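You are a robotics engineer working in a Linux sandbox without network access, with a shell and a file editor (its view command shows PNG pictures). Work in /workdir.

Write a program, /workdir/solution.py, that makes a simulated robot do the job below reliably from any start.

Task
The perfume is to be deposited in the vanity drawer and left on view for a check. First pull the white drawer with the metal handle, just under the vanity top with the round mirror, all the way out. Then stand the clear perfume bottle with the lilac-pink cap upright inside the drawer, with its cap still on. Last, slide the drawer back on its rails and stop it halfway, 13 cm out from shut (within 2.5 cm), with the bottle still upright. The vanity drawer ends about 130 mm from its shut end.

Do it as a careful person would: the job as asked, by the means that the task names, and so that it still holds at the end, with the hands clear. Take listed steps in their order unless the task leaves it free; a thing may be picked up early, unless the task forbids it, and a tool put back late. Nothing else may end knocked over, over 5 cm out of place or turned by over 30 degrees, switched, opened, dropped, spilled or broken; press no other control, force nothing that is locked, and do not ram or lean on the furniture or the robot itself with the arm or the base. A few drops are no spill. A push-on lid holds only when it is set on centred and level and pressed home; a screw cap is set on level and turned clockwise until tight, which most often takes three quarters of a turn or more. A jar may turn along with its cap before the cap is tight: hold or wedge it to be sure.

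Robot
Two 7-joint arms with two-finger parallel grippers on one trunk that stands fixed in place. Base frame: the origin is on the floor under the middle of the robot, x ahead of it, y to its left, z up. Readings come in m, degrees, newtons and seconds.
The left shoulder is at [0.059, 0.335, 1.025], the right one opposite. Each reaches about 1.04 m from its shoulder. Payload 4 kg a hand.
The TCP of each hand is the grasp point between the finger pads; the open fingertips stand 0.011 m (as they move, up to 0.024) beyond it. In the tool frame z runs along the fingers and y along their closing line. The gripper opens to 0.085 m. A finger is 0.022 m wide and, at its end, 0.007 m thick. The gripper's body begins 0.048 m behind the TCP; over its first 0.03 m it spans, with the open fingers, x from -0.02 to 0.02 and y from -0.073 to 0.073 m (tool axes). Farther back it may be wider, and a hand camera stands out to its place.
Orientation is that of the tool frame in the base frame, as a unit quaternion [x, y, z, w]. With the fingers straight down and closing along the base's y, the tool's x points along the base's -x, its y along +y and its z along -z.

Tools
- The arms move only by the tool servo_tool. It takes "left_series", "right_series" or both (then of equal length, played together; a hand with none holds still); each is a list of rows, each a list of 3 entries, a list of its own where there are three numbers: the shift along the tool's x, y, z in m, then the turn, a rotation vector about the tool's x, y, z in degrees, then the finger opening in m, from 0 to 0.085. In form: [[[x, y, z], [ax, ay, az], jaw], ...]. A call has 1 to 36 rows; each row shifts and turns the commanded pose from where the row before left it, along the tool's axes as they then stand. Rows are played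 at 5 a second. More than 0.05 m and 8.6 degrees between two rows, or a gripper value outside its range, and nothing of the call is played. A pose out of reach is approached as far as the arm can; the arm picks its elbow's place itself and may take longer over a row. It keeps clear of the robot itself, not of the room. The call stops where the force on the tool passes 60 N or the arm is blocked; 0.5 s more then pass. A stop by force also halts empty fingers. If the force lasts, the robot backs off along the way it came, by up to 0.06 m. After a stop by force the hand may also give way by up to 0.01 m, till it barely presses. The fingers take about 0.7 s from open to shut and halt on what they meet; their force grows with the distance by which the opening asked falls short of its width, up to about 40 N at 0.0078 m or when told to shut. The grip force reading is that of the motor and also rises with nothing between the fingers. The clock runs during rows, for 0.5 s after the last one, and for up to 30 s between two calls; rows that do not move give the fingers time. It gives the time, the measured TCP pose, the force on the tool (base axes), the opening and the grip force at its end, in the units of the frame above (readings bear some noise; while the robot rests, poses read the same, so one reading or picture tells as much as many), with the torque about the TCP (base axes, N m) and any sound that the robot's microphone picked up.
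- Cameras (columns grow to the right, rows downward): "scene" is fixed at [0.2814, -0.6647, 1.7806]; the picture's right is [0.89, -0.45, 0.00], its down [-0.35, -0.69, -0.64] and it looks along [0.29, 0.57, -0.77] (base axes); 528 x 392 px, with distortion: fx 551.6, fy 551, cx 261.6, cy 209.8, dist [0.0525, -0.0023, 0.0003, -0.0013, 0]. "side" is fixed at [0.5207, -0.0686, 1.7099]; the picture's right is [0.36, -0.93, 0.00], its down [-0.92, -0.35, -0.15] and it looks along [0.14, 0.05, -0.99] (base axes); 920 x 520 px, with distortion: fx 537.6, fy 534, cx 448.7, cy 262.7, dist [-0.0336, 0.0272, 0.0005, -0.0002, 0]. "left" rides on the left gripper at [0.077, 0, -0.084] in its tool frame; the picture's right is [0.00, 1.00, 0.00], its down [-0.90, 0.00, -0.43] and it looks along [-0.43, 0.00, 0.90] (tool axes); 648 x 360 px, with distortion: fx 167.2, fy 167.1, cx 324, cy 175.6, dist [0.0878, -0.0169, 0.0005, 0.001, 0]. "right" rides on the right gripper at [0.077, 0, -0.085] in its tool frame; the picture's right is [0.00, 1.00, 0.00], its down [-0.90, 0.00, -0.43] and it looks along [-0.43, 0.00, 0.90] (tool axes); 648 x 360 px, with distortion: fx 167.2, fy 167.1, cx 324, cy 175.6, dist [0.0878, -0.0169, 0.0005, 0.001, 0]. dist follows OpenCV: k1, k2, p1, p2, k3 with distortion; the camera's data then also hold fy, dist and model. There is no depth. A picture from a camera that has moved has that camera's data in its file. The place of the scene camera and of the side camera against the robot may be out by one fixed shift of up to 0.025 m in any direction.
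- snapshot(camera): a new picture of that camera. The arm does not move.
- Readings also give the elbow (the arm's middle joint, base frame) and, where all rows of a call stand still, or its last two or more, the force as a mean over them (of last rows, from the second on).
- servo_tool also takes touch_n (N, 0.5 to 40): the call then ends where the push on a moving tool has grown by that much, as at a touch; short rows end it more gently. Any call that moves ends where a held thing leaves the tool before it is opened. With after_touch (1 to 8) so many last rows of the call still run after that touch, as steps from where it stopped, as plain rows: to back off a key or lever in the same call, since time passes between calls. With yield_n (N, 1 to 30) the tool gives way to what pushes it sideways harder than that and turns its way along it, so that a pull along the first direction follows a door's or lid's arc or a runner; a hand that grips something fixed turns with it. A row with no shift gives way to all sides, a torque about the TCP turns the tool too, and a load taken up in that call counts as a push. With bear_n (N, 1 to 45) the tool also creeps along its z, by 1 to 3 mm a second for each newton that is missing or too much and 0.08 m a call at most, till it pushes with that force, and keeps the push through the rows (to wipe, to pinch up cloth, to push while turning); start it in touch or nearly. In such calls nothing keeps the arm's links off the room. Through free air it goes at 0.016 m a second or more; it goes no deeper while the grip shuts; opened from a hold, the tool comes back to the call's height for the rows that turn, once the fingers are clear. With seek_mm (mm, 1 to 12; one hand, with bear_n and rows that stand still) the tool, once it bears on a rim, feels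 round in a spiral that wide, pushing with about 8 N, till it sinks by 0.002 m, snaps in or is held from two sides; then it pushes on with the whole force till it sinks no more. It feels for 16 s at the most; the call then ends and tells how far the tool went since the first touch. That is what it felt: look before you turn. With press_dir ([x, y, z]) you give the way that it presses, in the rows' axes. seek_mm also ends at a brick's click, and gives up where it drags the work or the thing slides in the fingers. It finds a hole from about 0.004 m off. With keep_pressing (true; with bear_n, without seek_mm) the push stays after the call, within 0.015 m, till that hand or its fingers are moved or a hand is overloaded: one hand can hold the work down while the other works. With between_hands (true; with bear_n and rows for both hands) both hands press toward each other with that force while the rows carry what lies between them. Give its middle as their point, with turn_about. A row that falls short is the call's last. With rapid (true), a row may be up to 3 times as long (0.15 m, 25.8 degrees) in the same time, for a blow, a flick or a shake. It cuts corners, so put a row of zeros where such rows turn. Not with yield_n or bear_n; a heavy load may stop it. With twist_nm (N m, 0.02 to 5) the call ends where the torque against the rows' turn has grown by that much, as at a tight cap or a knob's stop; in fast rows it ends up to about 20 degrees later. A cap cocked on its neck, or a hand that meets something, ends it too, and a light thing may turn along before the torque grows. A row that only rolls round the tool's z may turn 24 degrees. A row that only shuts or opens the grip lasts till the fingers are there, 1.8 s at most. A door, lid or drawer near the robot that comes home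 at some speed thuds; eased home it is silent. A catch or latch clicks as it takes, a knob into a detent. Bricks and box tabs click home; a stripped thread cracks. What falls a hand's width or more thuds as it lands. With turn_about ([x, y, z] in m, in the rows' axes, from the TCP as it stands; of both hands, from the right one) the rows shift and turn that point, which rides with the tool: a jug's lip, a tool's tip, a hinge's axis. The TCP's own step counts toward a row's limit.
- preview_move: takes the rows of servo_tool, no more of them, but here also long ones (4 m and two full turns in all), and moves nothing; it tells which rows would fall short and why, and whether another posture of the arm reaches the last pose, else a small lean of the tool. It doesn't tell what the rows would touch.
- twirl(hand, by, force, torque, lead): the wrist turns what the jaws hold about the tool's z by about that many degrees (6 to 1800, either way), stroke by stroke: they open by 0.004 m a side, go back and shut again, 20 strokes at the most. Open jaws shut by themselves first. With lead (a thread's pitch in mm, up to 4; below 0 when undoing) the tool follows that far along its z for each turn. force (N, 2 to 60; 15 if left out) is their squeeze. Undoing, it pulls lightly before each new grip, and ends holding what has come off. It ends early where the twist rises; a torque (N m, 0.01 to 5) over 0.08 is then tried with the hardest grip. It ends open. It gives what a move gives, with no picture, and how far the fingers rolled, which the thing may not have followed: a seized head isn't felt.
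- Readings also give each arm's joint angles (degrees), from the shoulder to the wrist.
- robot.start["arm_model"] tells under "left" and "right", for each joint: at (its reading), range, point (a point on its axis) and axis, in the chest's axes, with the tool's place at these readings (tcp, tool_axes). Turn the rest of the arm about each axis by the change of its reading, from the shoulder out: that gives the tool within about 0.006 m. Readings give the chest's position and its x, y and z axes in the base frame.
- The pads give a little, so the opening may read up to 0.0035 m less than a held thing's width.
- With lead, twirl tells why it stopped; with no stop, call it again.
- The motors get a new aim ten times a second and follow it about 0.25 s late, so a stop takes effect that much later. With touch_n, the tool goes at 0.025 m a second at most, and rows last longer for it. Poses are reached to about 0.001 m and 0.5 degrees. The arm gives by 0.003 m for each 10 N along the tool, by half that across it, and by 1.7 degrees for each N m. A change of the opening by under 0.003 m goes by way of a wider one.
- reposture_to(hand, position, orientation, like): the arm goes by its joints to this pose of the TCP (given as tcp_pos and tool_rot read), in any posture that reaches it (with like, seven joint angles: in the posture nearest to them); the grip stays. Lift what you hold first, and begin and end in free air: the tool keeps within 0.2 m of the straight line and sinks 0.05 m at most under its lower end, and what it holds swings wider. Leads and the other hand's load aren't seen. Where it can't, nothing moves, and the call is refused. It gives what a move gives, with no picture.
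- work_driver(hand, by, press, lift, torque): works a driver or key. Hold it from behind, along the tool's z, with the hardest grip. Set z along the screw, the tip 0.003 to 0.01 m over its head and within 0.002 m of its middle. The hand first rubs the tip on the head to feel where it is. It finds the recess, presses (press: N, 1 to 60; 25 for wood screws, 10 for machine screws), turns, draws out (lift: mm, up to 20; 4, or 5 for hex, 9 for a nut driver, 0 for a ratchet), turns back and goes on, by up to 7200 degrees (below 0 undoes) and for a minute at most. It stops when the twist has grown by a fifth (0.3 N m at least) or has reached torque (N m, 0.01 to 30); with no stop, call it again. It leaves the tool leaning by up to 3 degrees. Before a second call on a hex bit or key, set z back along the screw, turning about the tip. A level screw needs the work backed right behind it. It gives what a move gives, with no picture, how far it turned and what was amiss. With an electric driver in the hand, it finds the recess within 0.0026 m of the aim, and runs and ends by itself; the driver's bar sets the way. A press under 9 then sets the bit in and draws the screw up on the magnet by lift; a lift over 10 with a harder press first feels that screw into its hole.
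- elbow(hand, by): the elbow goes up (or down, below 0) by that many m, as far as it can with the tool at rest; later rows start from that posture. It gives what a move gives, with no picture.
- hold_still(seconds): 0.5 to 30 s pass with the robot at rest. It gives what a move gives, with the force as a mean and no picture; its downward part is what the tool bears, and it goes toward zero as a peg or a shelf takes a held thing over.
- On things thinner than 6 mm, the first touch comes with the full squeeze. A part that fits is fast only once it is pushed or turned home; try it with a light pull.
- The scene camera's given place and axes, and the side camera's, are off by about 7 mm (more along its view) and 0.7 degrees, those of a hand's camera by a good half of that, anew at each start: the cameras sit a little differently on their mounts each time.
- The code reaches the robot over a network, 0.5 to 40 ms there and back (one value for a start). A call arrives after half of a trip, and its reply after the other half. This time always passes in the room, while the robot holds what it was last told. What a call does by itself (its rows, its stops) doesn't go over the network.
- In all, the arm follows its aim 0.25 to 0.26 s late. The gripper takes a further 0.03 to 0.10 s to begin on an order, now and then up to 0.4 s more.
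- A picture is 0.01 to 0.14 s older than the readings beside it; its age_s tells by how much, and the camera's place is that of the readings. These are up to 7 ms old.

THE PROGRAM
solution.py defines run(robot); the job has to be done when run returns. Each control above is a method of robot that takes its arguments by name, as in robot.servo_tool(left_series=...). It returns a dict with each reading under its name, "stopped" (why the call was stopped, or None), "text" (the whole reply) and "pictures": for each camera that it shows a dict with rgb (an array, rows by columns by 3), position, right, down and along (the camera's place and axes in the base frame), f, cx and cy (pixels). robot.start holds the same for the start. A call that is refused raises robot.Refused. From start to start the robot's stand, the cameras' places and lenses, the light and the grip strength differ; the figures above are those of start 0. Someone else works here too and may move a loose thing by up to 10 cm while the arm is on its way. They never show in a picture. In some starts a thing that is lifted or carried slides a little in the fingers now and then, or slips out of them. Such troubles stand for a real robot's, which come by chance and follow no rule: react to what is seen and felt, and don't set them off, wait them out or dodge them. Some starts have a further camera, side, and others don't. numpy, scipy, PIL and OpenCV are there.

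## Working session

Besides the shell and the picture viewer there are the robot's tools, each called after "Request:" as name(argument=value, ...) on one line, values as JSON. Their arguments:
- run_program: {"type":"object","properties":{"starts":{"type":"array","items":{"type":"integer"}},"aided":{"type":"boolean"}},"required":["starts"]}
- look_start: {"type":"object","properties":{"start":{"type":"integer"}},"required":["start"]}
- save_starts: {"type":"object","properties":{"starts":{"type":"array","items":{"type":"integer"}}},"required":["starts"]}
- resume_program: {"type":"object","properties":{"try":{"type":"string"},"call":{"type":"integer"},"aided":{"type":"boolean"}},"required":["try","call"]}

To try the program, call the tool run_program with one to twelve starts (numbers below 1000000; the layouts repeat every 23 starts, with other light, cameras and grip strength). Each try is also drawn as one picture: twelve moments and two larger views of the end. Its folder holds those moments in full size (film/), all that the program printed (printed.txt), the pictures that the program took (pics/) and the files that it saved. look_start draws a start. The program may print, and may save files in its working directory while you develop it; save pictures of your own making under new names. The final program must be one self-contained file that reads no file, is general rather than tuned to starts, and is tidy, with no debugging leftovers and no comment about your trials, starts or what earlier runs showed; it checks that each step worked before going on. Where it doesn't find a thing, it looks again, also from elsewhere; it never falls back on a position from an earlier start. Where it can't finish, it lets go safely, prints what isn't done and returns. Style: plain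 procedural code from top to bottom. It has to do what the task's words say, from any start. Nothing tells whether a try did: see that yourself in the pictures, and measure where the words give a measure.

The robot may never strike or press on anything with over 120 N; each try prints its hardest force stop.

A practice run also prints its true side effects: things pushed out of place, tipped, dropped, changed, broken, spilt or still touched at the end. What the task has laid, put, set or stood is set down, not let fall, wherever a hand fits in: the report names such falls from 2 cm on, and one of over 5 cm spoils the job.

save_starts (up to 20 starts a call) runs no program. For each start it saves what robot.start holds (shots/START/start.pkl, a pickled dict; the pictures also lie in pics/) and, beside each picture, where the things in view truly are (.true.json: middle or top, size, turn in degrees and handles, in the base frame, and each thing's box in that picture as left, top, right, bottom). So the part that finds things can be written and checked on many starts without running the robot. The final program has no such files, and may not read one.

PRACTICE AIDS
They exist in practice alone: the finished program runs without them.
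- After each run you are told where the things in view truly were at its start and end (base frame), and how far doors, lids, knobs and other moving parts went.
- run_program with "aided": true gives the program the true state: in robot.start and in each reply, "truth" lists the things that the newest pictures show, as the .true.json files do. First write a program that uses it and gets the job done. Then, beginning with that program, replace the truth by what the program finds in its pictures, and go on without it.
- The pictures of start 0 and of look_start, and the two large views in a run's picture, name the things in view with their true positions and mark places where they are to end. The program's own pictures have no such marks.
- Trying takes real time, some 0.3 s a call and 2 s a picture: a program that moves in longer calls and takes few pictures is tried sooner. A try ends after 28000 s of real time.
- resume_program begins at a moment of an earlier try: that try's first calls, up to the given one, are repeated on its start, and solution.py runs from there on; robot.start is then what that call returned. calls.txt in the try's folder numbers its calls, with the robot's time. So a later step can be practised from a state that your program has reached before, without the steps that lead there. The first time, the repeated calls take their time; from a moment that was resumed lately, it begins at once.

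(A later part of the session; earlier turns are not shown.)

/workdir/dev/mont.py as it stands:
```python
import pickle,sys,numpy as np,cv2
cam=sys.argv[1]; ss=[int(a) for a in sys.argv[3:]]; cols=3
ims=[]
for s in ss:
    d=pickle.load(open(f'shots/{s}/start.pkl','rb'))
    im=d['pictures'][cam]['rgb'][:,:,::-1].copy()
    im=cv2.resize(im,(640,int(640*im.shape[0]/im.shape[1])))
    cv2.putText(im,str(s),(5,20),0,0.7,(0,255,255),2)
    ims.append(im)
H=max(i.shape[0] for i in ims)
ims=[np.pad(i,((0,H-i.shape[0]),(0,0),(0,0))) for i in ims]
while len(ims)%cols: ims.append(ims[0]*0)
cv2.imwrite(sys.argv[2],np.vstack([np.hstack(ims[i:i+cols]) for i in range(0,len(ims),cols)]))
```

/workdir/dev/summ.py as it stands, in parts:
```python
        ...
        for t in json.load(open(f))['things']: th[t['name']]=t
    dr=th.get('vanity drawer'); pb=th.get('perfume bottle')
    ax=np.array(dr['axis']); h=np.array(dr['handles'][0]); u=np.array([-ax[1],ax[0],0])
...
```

View /workdir/dev/m1.png

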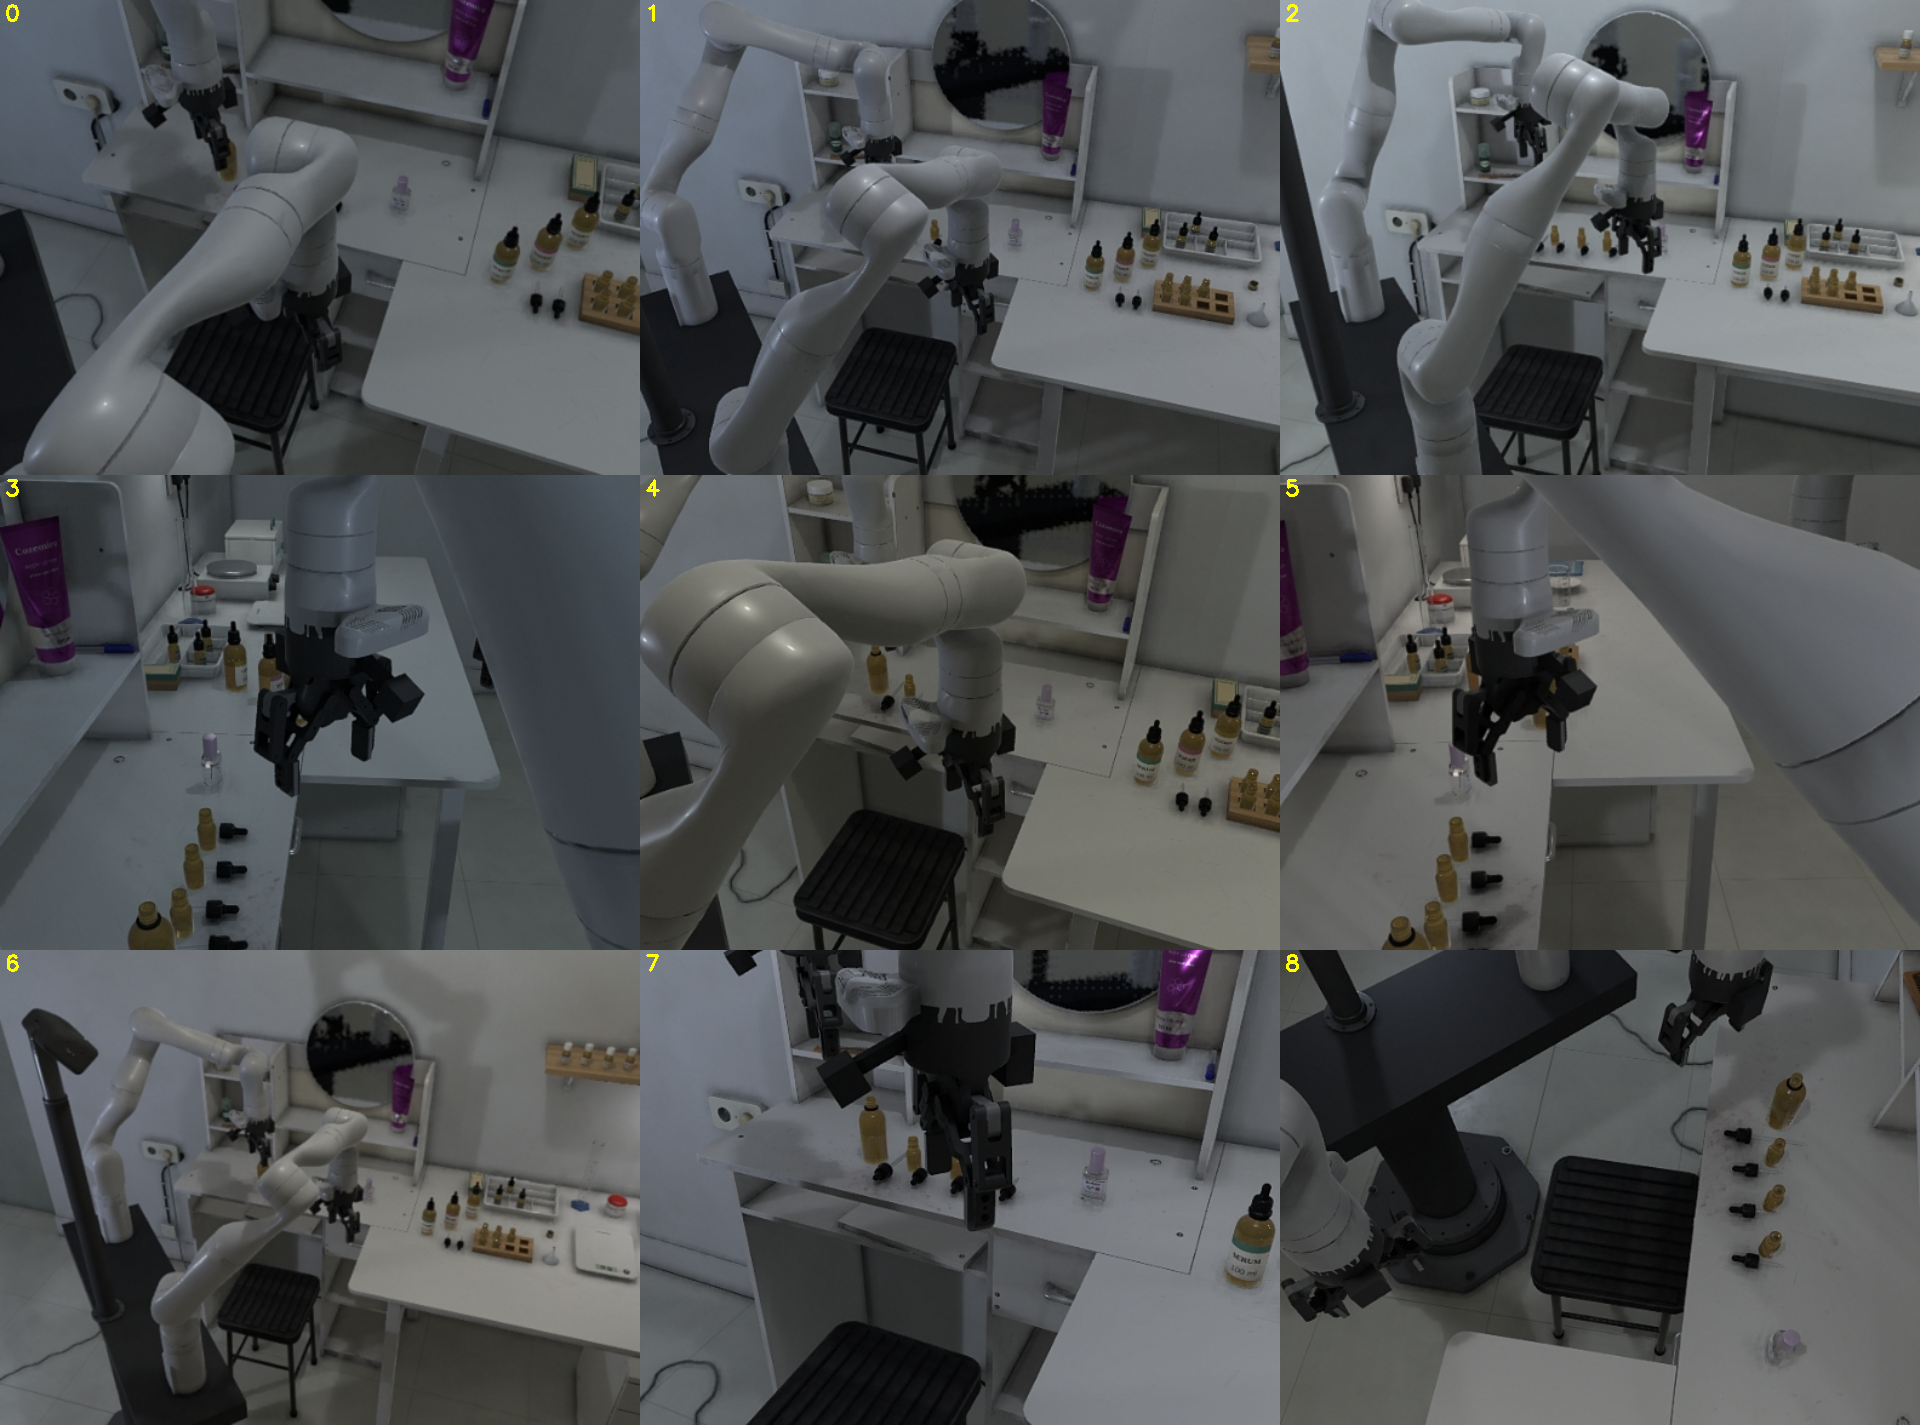

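View /workdir/dev/m2.png

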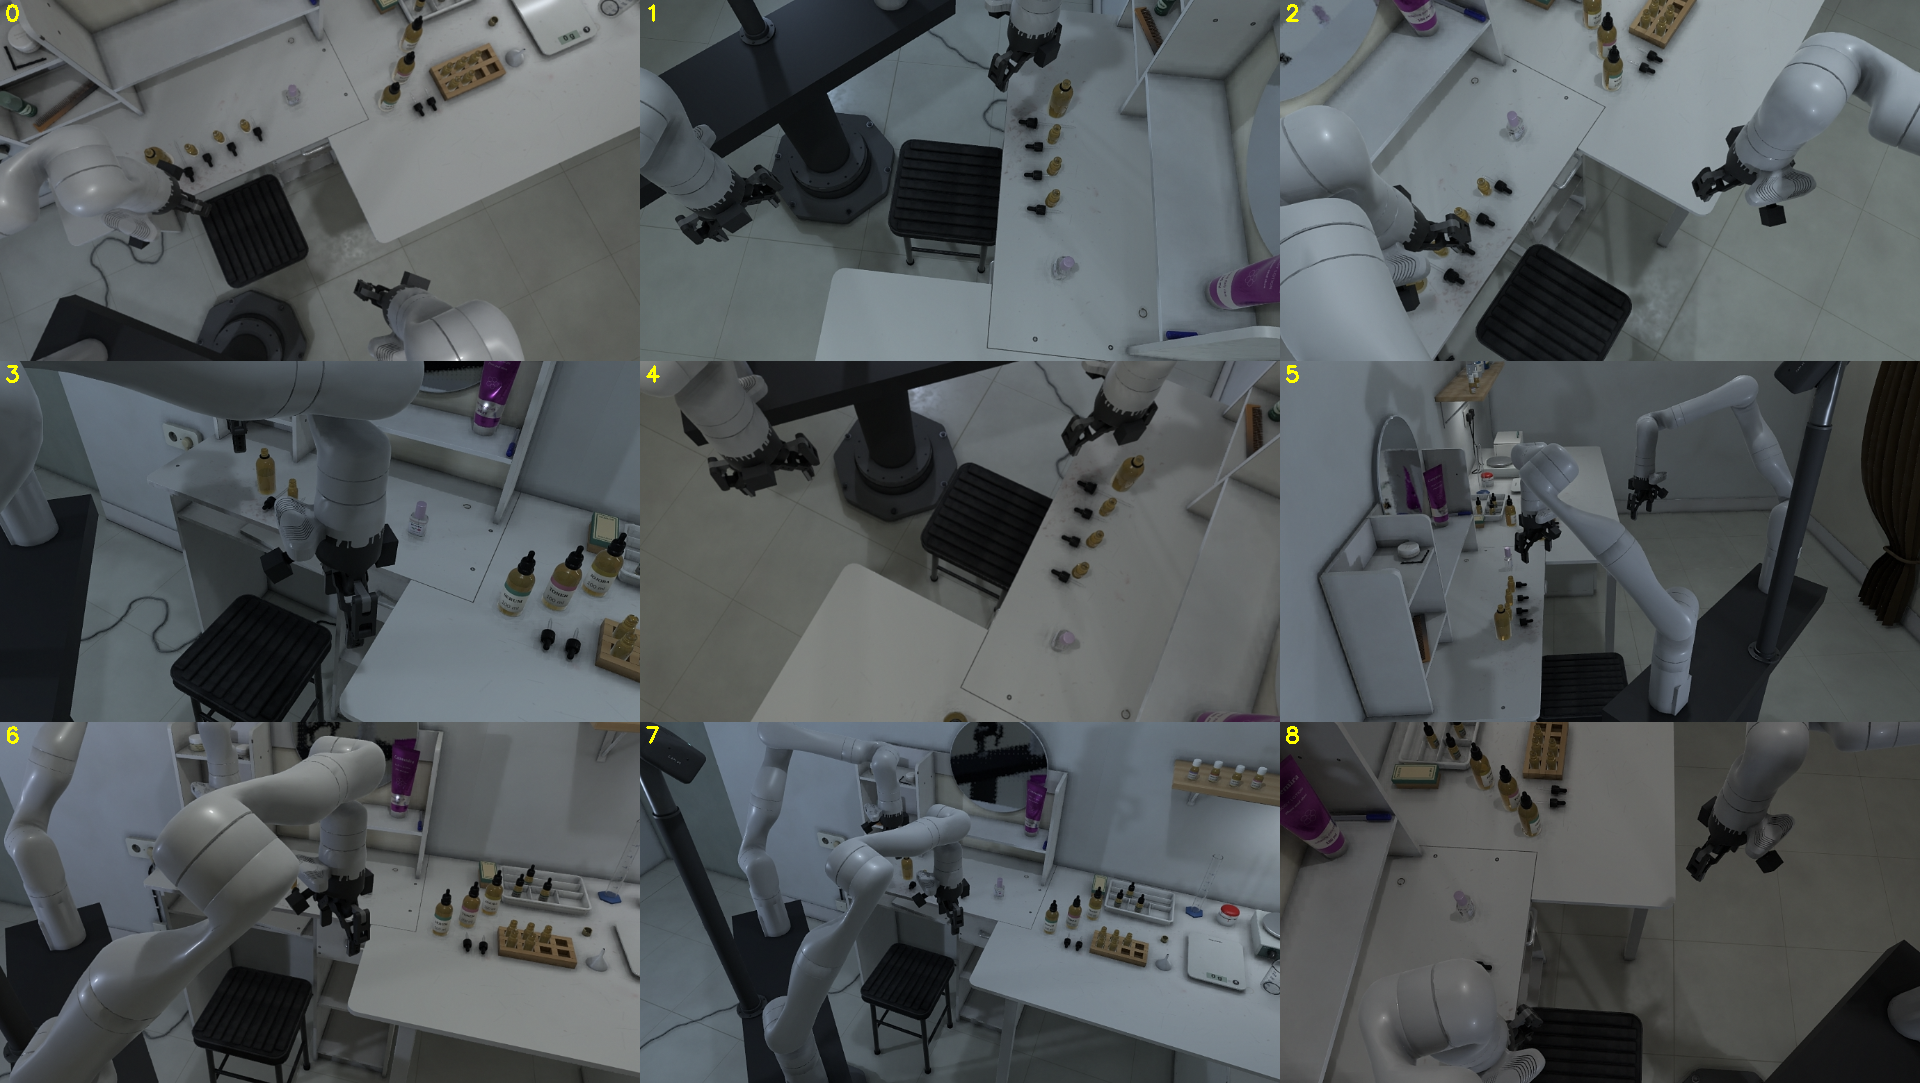

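```bash
cd /workdir; python3 dev/mont.py left dev/m1.png 0 1 2 3 4 5 6 7 8; python3 dev/mont.py right dev/m2.png 0 1 2 3 4 5 6 7 8
```

```text
(no output)
```

View /workdir/dev/m1.png

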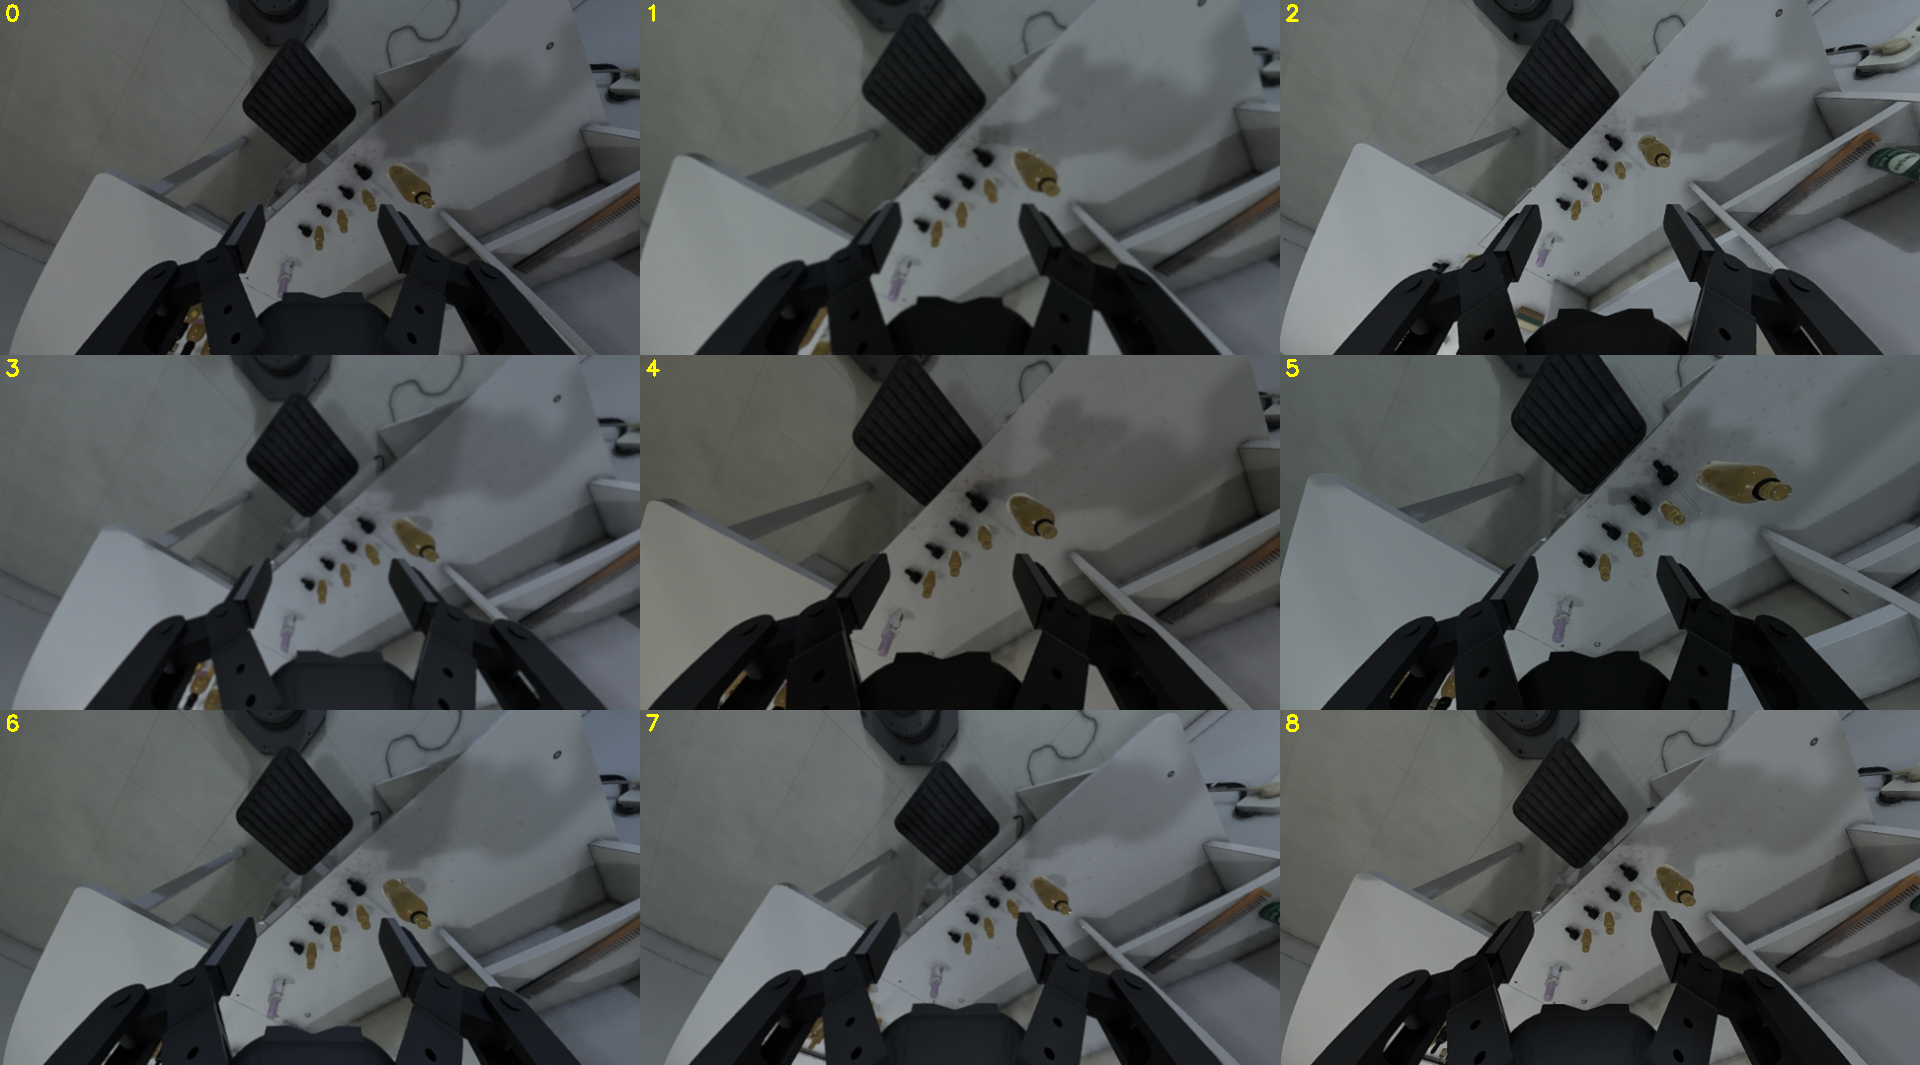

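View /workdir/dev/m2.png

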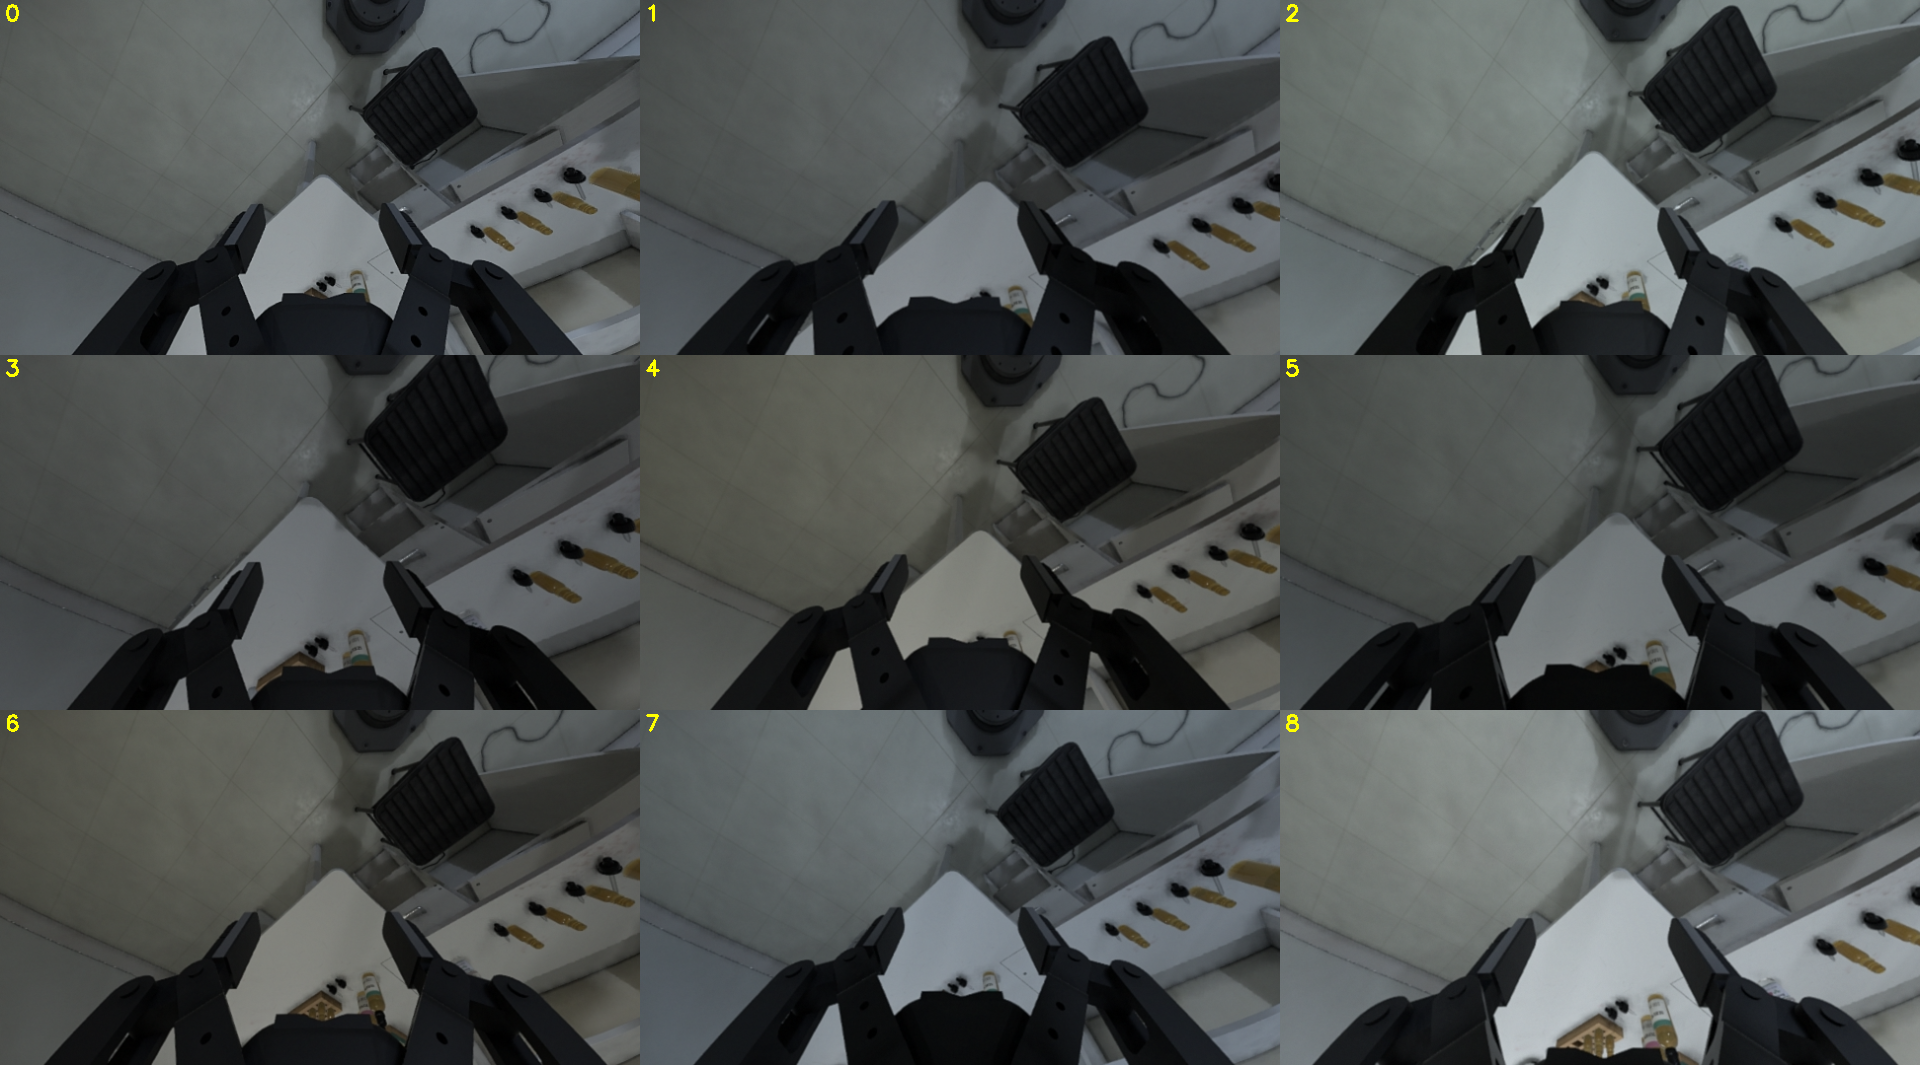

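Request:
look_start(start=14)

```text
t: 0.0
left_tcp_pos: [0.5731, 0.3199, 0.9498]
left_tool_rot: [-0.001, 1.0, 0.0, 0.0]
left_contact_force: [-0.1, 0.3, -0.1]
left_wrist_torque: [-0.01, -0.01, -0.03]
left_opening: 0.0853
left_grasp_force: 0.0
left_joint angles: [-27.1, 42.4, -53.1, 79.5, 34.0, 74.7, 152.5]
left_elbow: [0.3041, 0.4651, 1.3391]
right_tcp_pos: [0.5138, -0.177, 1.0384]
right_tool_rot: [0.0, 1.0, 0.0, 0.0]
right_contact_force: [-1.0, -1.2, -0.8]
right_wrist_torque: [0.02, -0.01, 0.03]
right_opening: 0.0852
right_grasp_force: 0.1
right_joint angles: [-6.4, 29.5, -42.0, 76.3, 19.5, 81.4, 145.3]
right_elbow: [0.2601, -0.3577, 1.3909]
chest position: [-0.0001, -0.0002, 1.0248]
chest axes: [[1.0, 0.0004, 0.0], [-0.0004, 1.0, 0.0], [0.0, 0.0, 1.0]]
pictures: runs/003_start14/pics/000_scene.png, runs/003_start14/pics/000_right.png, runs/003_start14/pics/000_left.png, runs/003_start14/pics/000_side.png
```

View /workdir/runs/003_start14/pics/000_side.png

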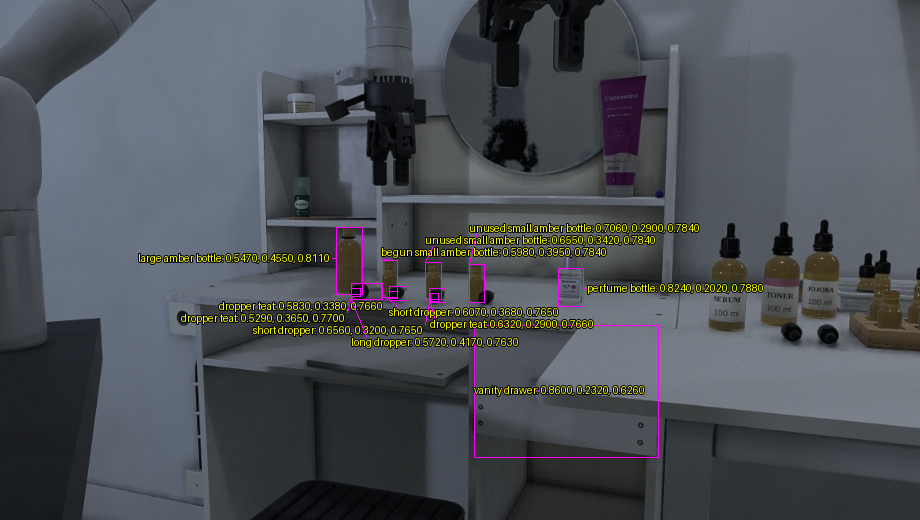

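```bash
cd /workdir; python3 -c "
import pickle,cv2,numpy as np
d=pickle.load(open('shots/18/start.pkl','rb'))
im=d['pictures']['side']['rgb'][:,:,::-1].astype(float)
cv2.imwrite('dev/m1.png',np.clip(im*1.6,0,255))
"
```

```text
[ WARN:0@0.057] global loadsave.cpp:1063 imwrite_ Unsupported depth image for selected encoder is fallbacked to CV_8U.
```

View /workdir/dev/m1.png

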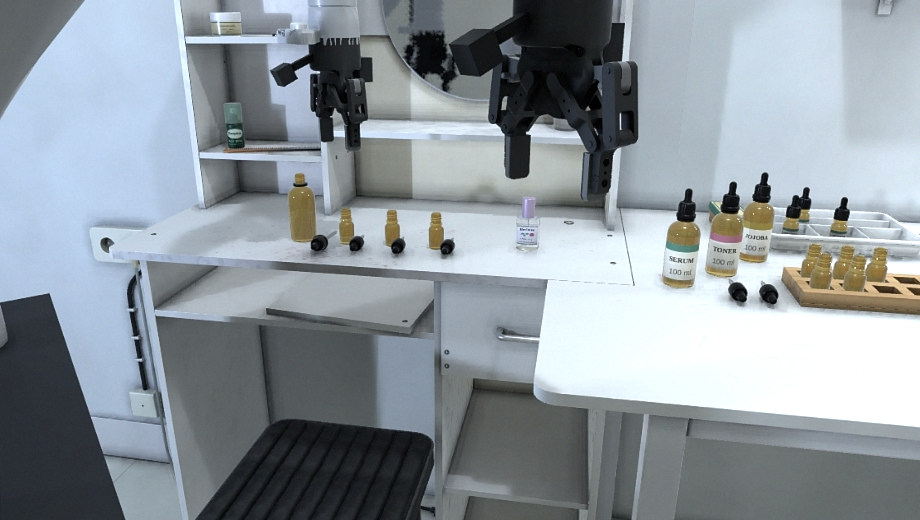

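```bash
cd /workdir; cat > dev/geo.py <<'E'
import pickle,json,glob,numpy as np,cv2
def load(s):
    d=pickle.load(open(f'/workdir/shots/{s}/start.pkl','rb'))
    th={}
    for f in glob.glob(f'/workdir/shots/{s}/pics/*.true.json'):
        for t in json.load(open(f))['things']: th[t['name']]=t
    return d,th
def frame(th):
    dr=th['vanity drawer']; ax=np.array(dr['axis'],float); ax/=np.linalg.norm(ax)
    h=np.array(dr['handles'][0]); u=np.array([-ax[1],ax[0],0]); o=h.copy(); o[2]=0
    return o,u,ax
def project(p,P):
    P=np.asarray(P,float); d=P-np.array(p['position'])
    z=d@np.array(p['along']); zz=np.maximum(z,1e-3); x=d@np.array(p['right'])/zz; y=d@np.array(p['down'])/zz
    k1,k2,p1,p2,k3=p['dist']; r2=x*x+y*y
    g=1+k1*r2+k2*r2*r2+k3*r2**3
    xd=x*g+2*p1*x*y+p2*(r2+2*x*x); yd=y*g+p1*(r2+2*y*y)+2*p2*x*y
    bad=(z<1e-3)|(r2>4.5)
    return np.where(bad,-1e3,p['f']*xd+p['cx']),np.where(bad,-1e3,p['fy']*yd+p['cy'])
def ortho(p,O,e1,e2,r1,r2,res=0.001,grid=0.05,gain=1.5):
    a=np.arange(r1[0],r1[1],res); b=np.arange(r2[0],r2[1],res)
    A,B=np.meshgrid(a,b); P=O+A[...,None]*e1+B[...,None]*e2
    x,y=project(p,P)
    im=cv2.remap(p['rgb'][:,:,::-1].copy(),x.astype('f4'),y.astype('f4'),cv2.INTER_CUBIC)
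    im=np.clip(im*gain,0,255).astype('u1')
    if grid:
        for g in np.arange(np.ceil(r1[0]/grid)*grid,r1[1],grid):
            c=int(round((g-r1[0])/res))
            if c<im.shape[1]: im[::4,c]=(0,0,255); cv2.putText(im,'%d'%round(g*100),(c+1,10),0,0.35,(0,255,255))
        for g in np.arange(np.ceil(r2[0]/grid)*grid,r2[1],grid):
            c=int(round((g-r2[0])/res))
            if c<im.shape[0]: im[c,::4]=(0,0,255); cv2.putText(im,'%d'%round(g*100),(0,c-1),0,0.35,(0,255,255))
    return im
E
cat > dev/t1.py <<'E'
from geo import *
Z=np.array([0,0,1.])
ims=[]
for s,c in [(0,'side'),(2,'side')]:
    d,th=load(s); o,u,a=frame(th)
    ims.append(ortho(d['pictures'][c],o+0.755*Z,u,a,(-0.55,0.35),(-0.45,0.45)))
cv2.imwrite('m1.png',np.hstack(ims))
ims=[]
for s,c in [(18,'side'),(14,'side')]:
    d,th=load(s); o,u,a=frame(th)
    ims.append(ortho(d['pictures'][c],o-0.025*a,u,-Z,(-0.25,0.25),(-0.85,-0.45),res=0.0007))
cv2.imwrite('m2.png',np.hstack(ims))
E
cd dev; python3 t1.py
```

```text
(no output)
```

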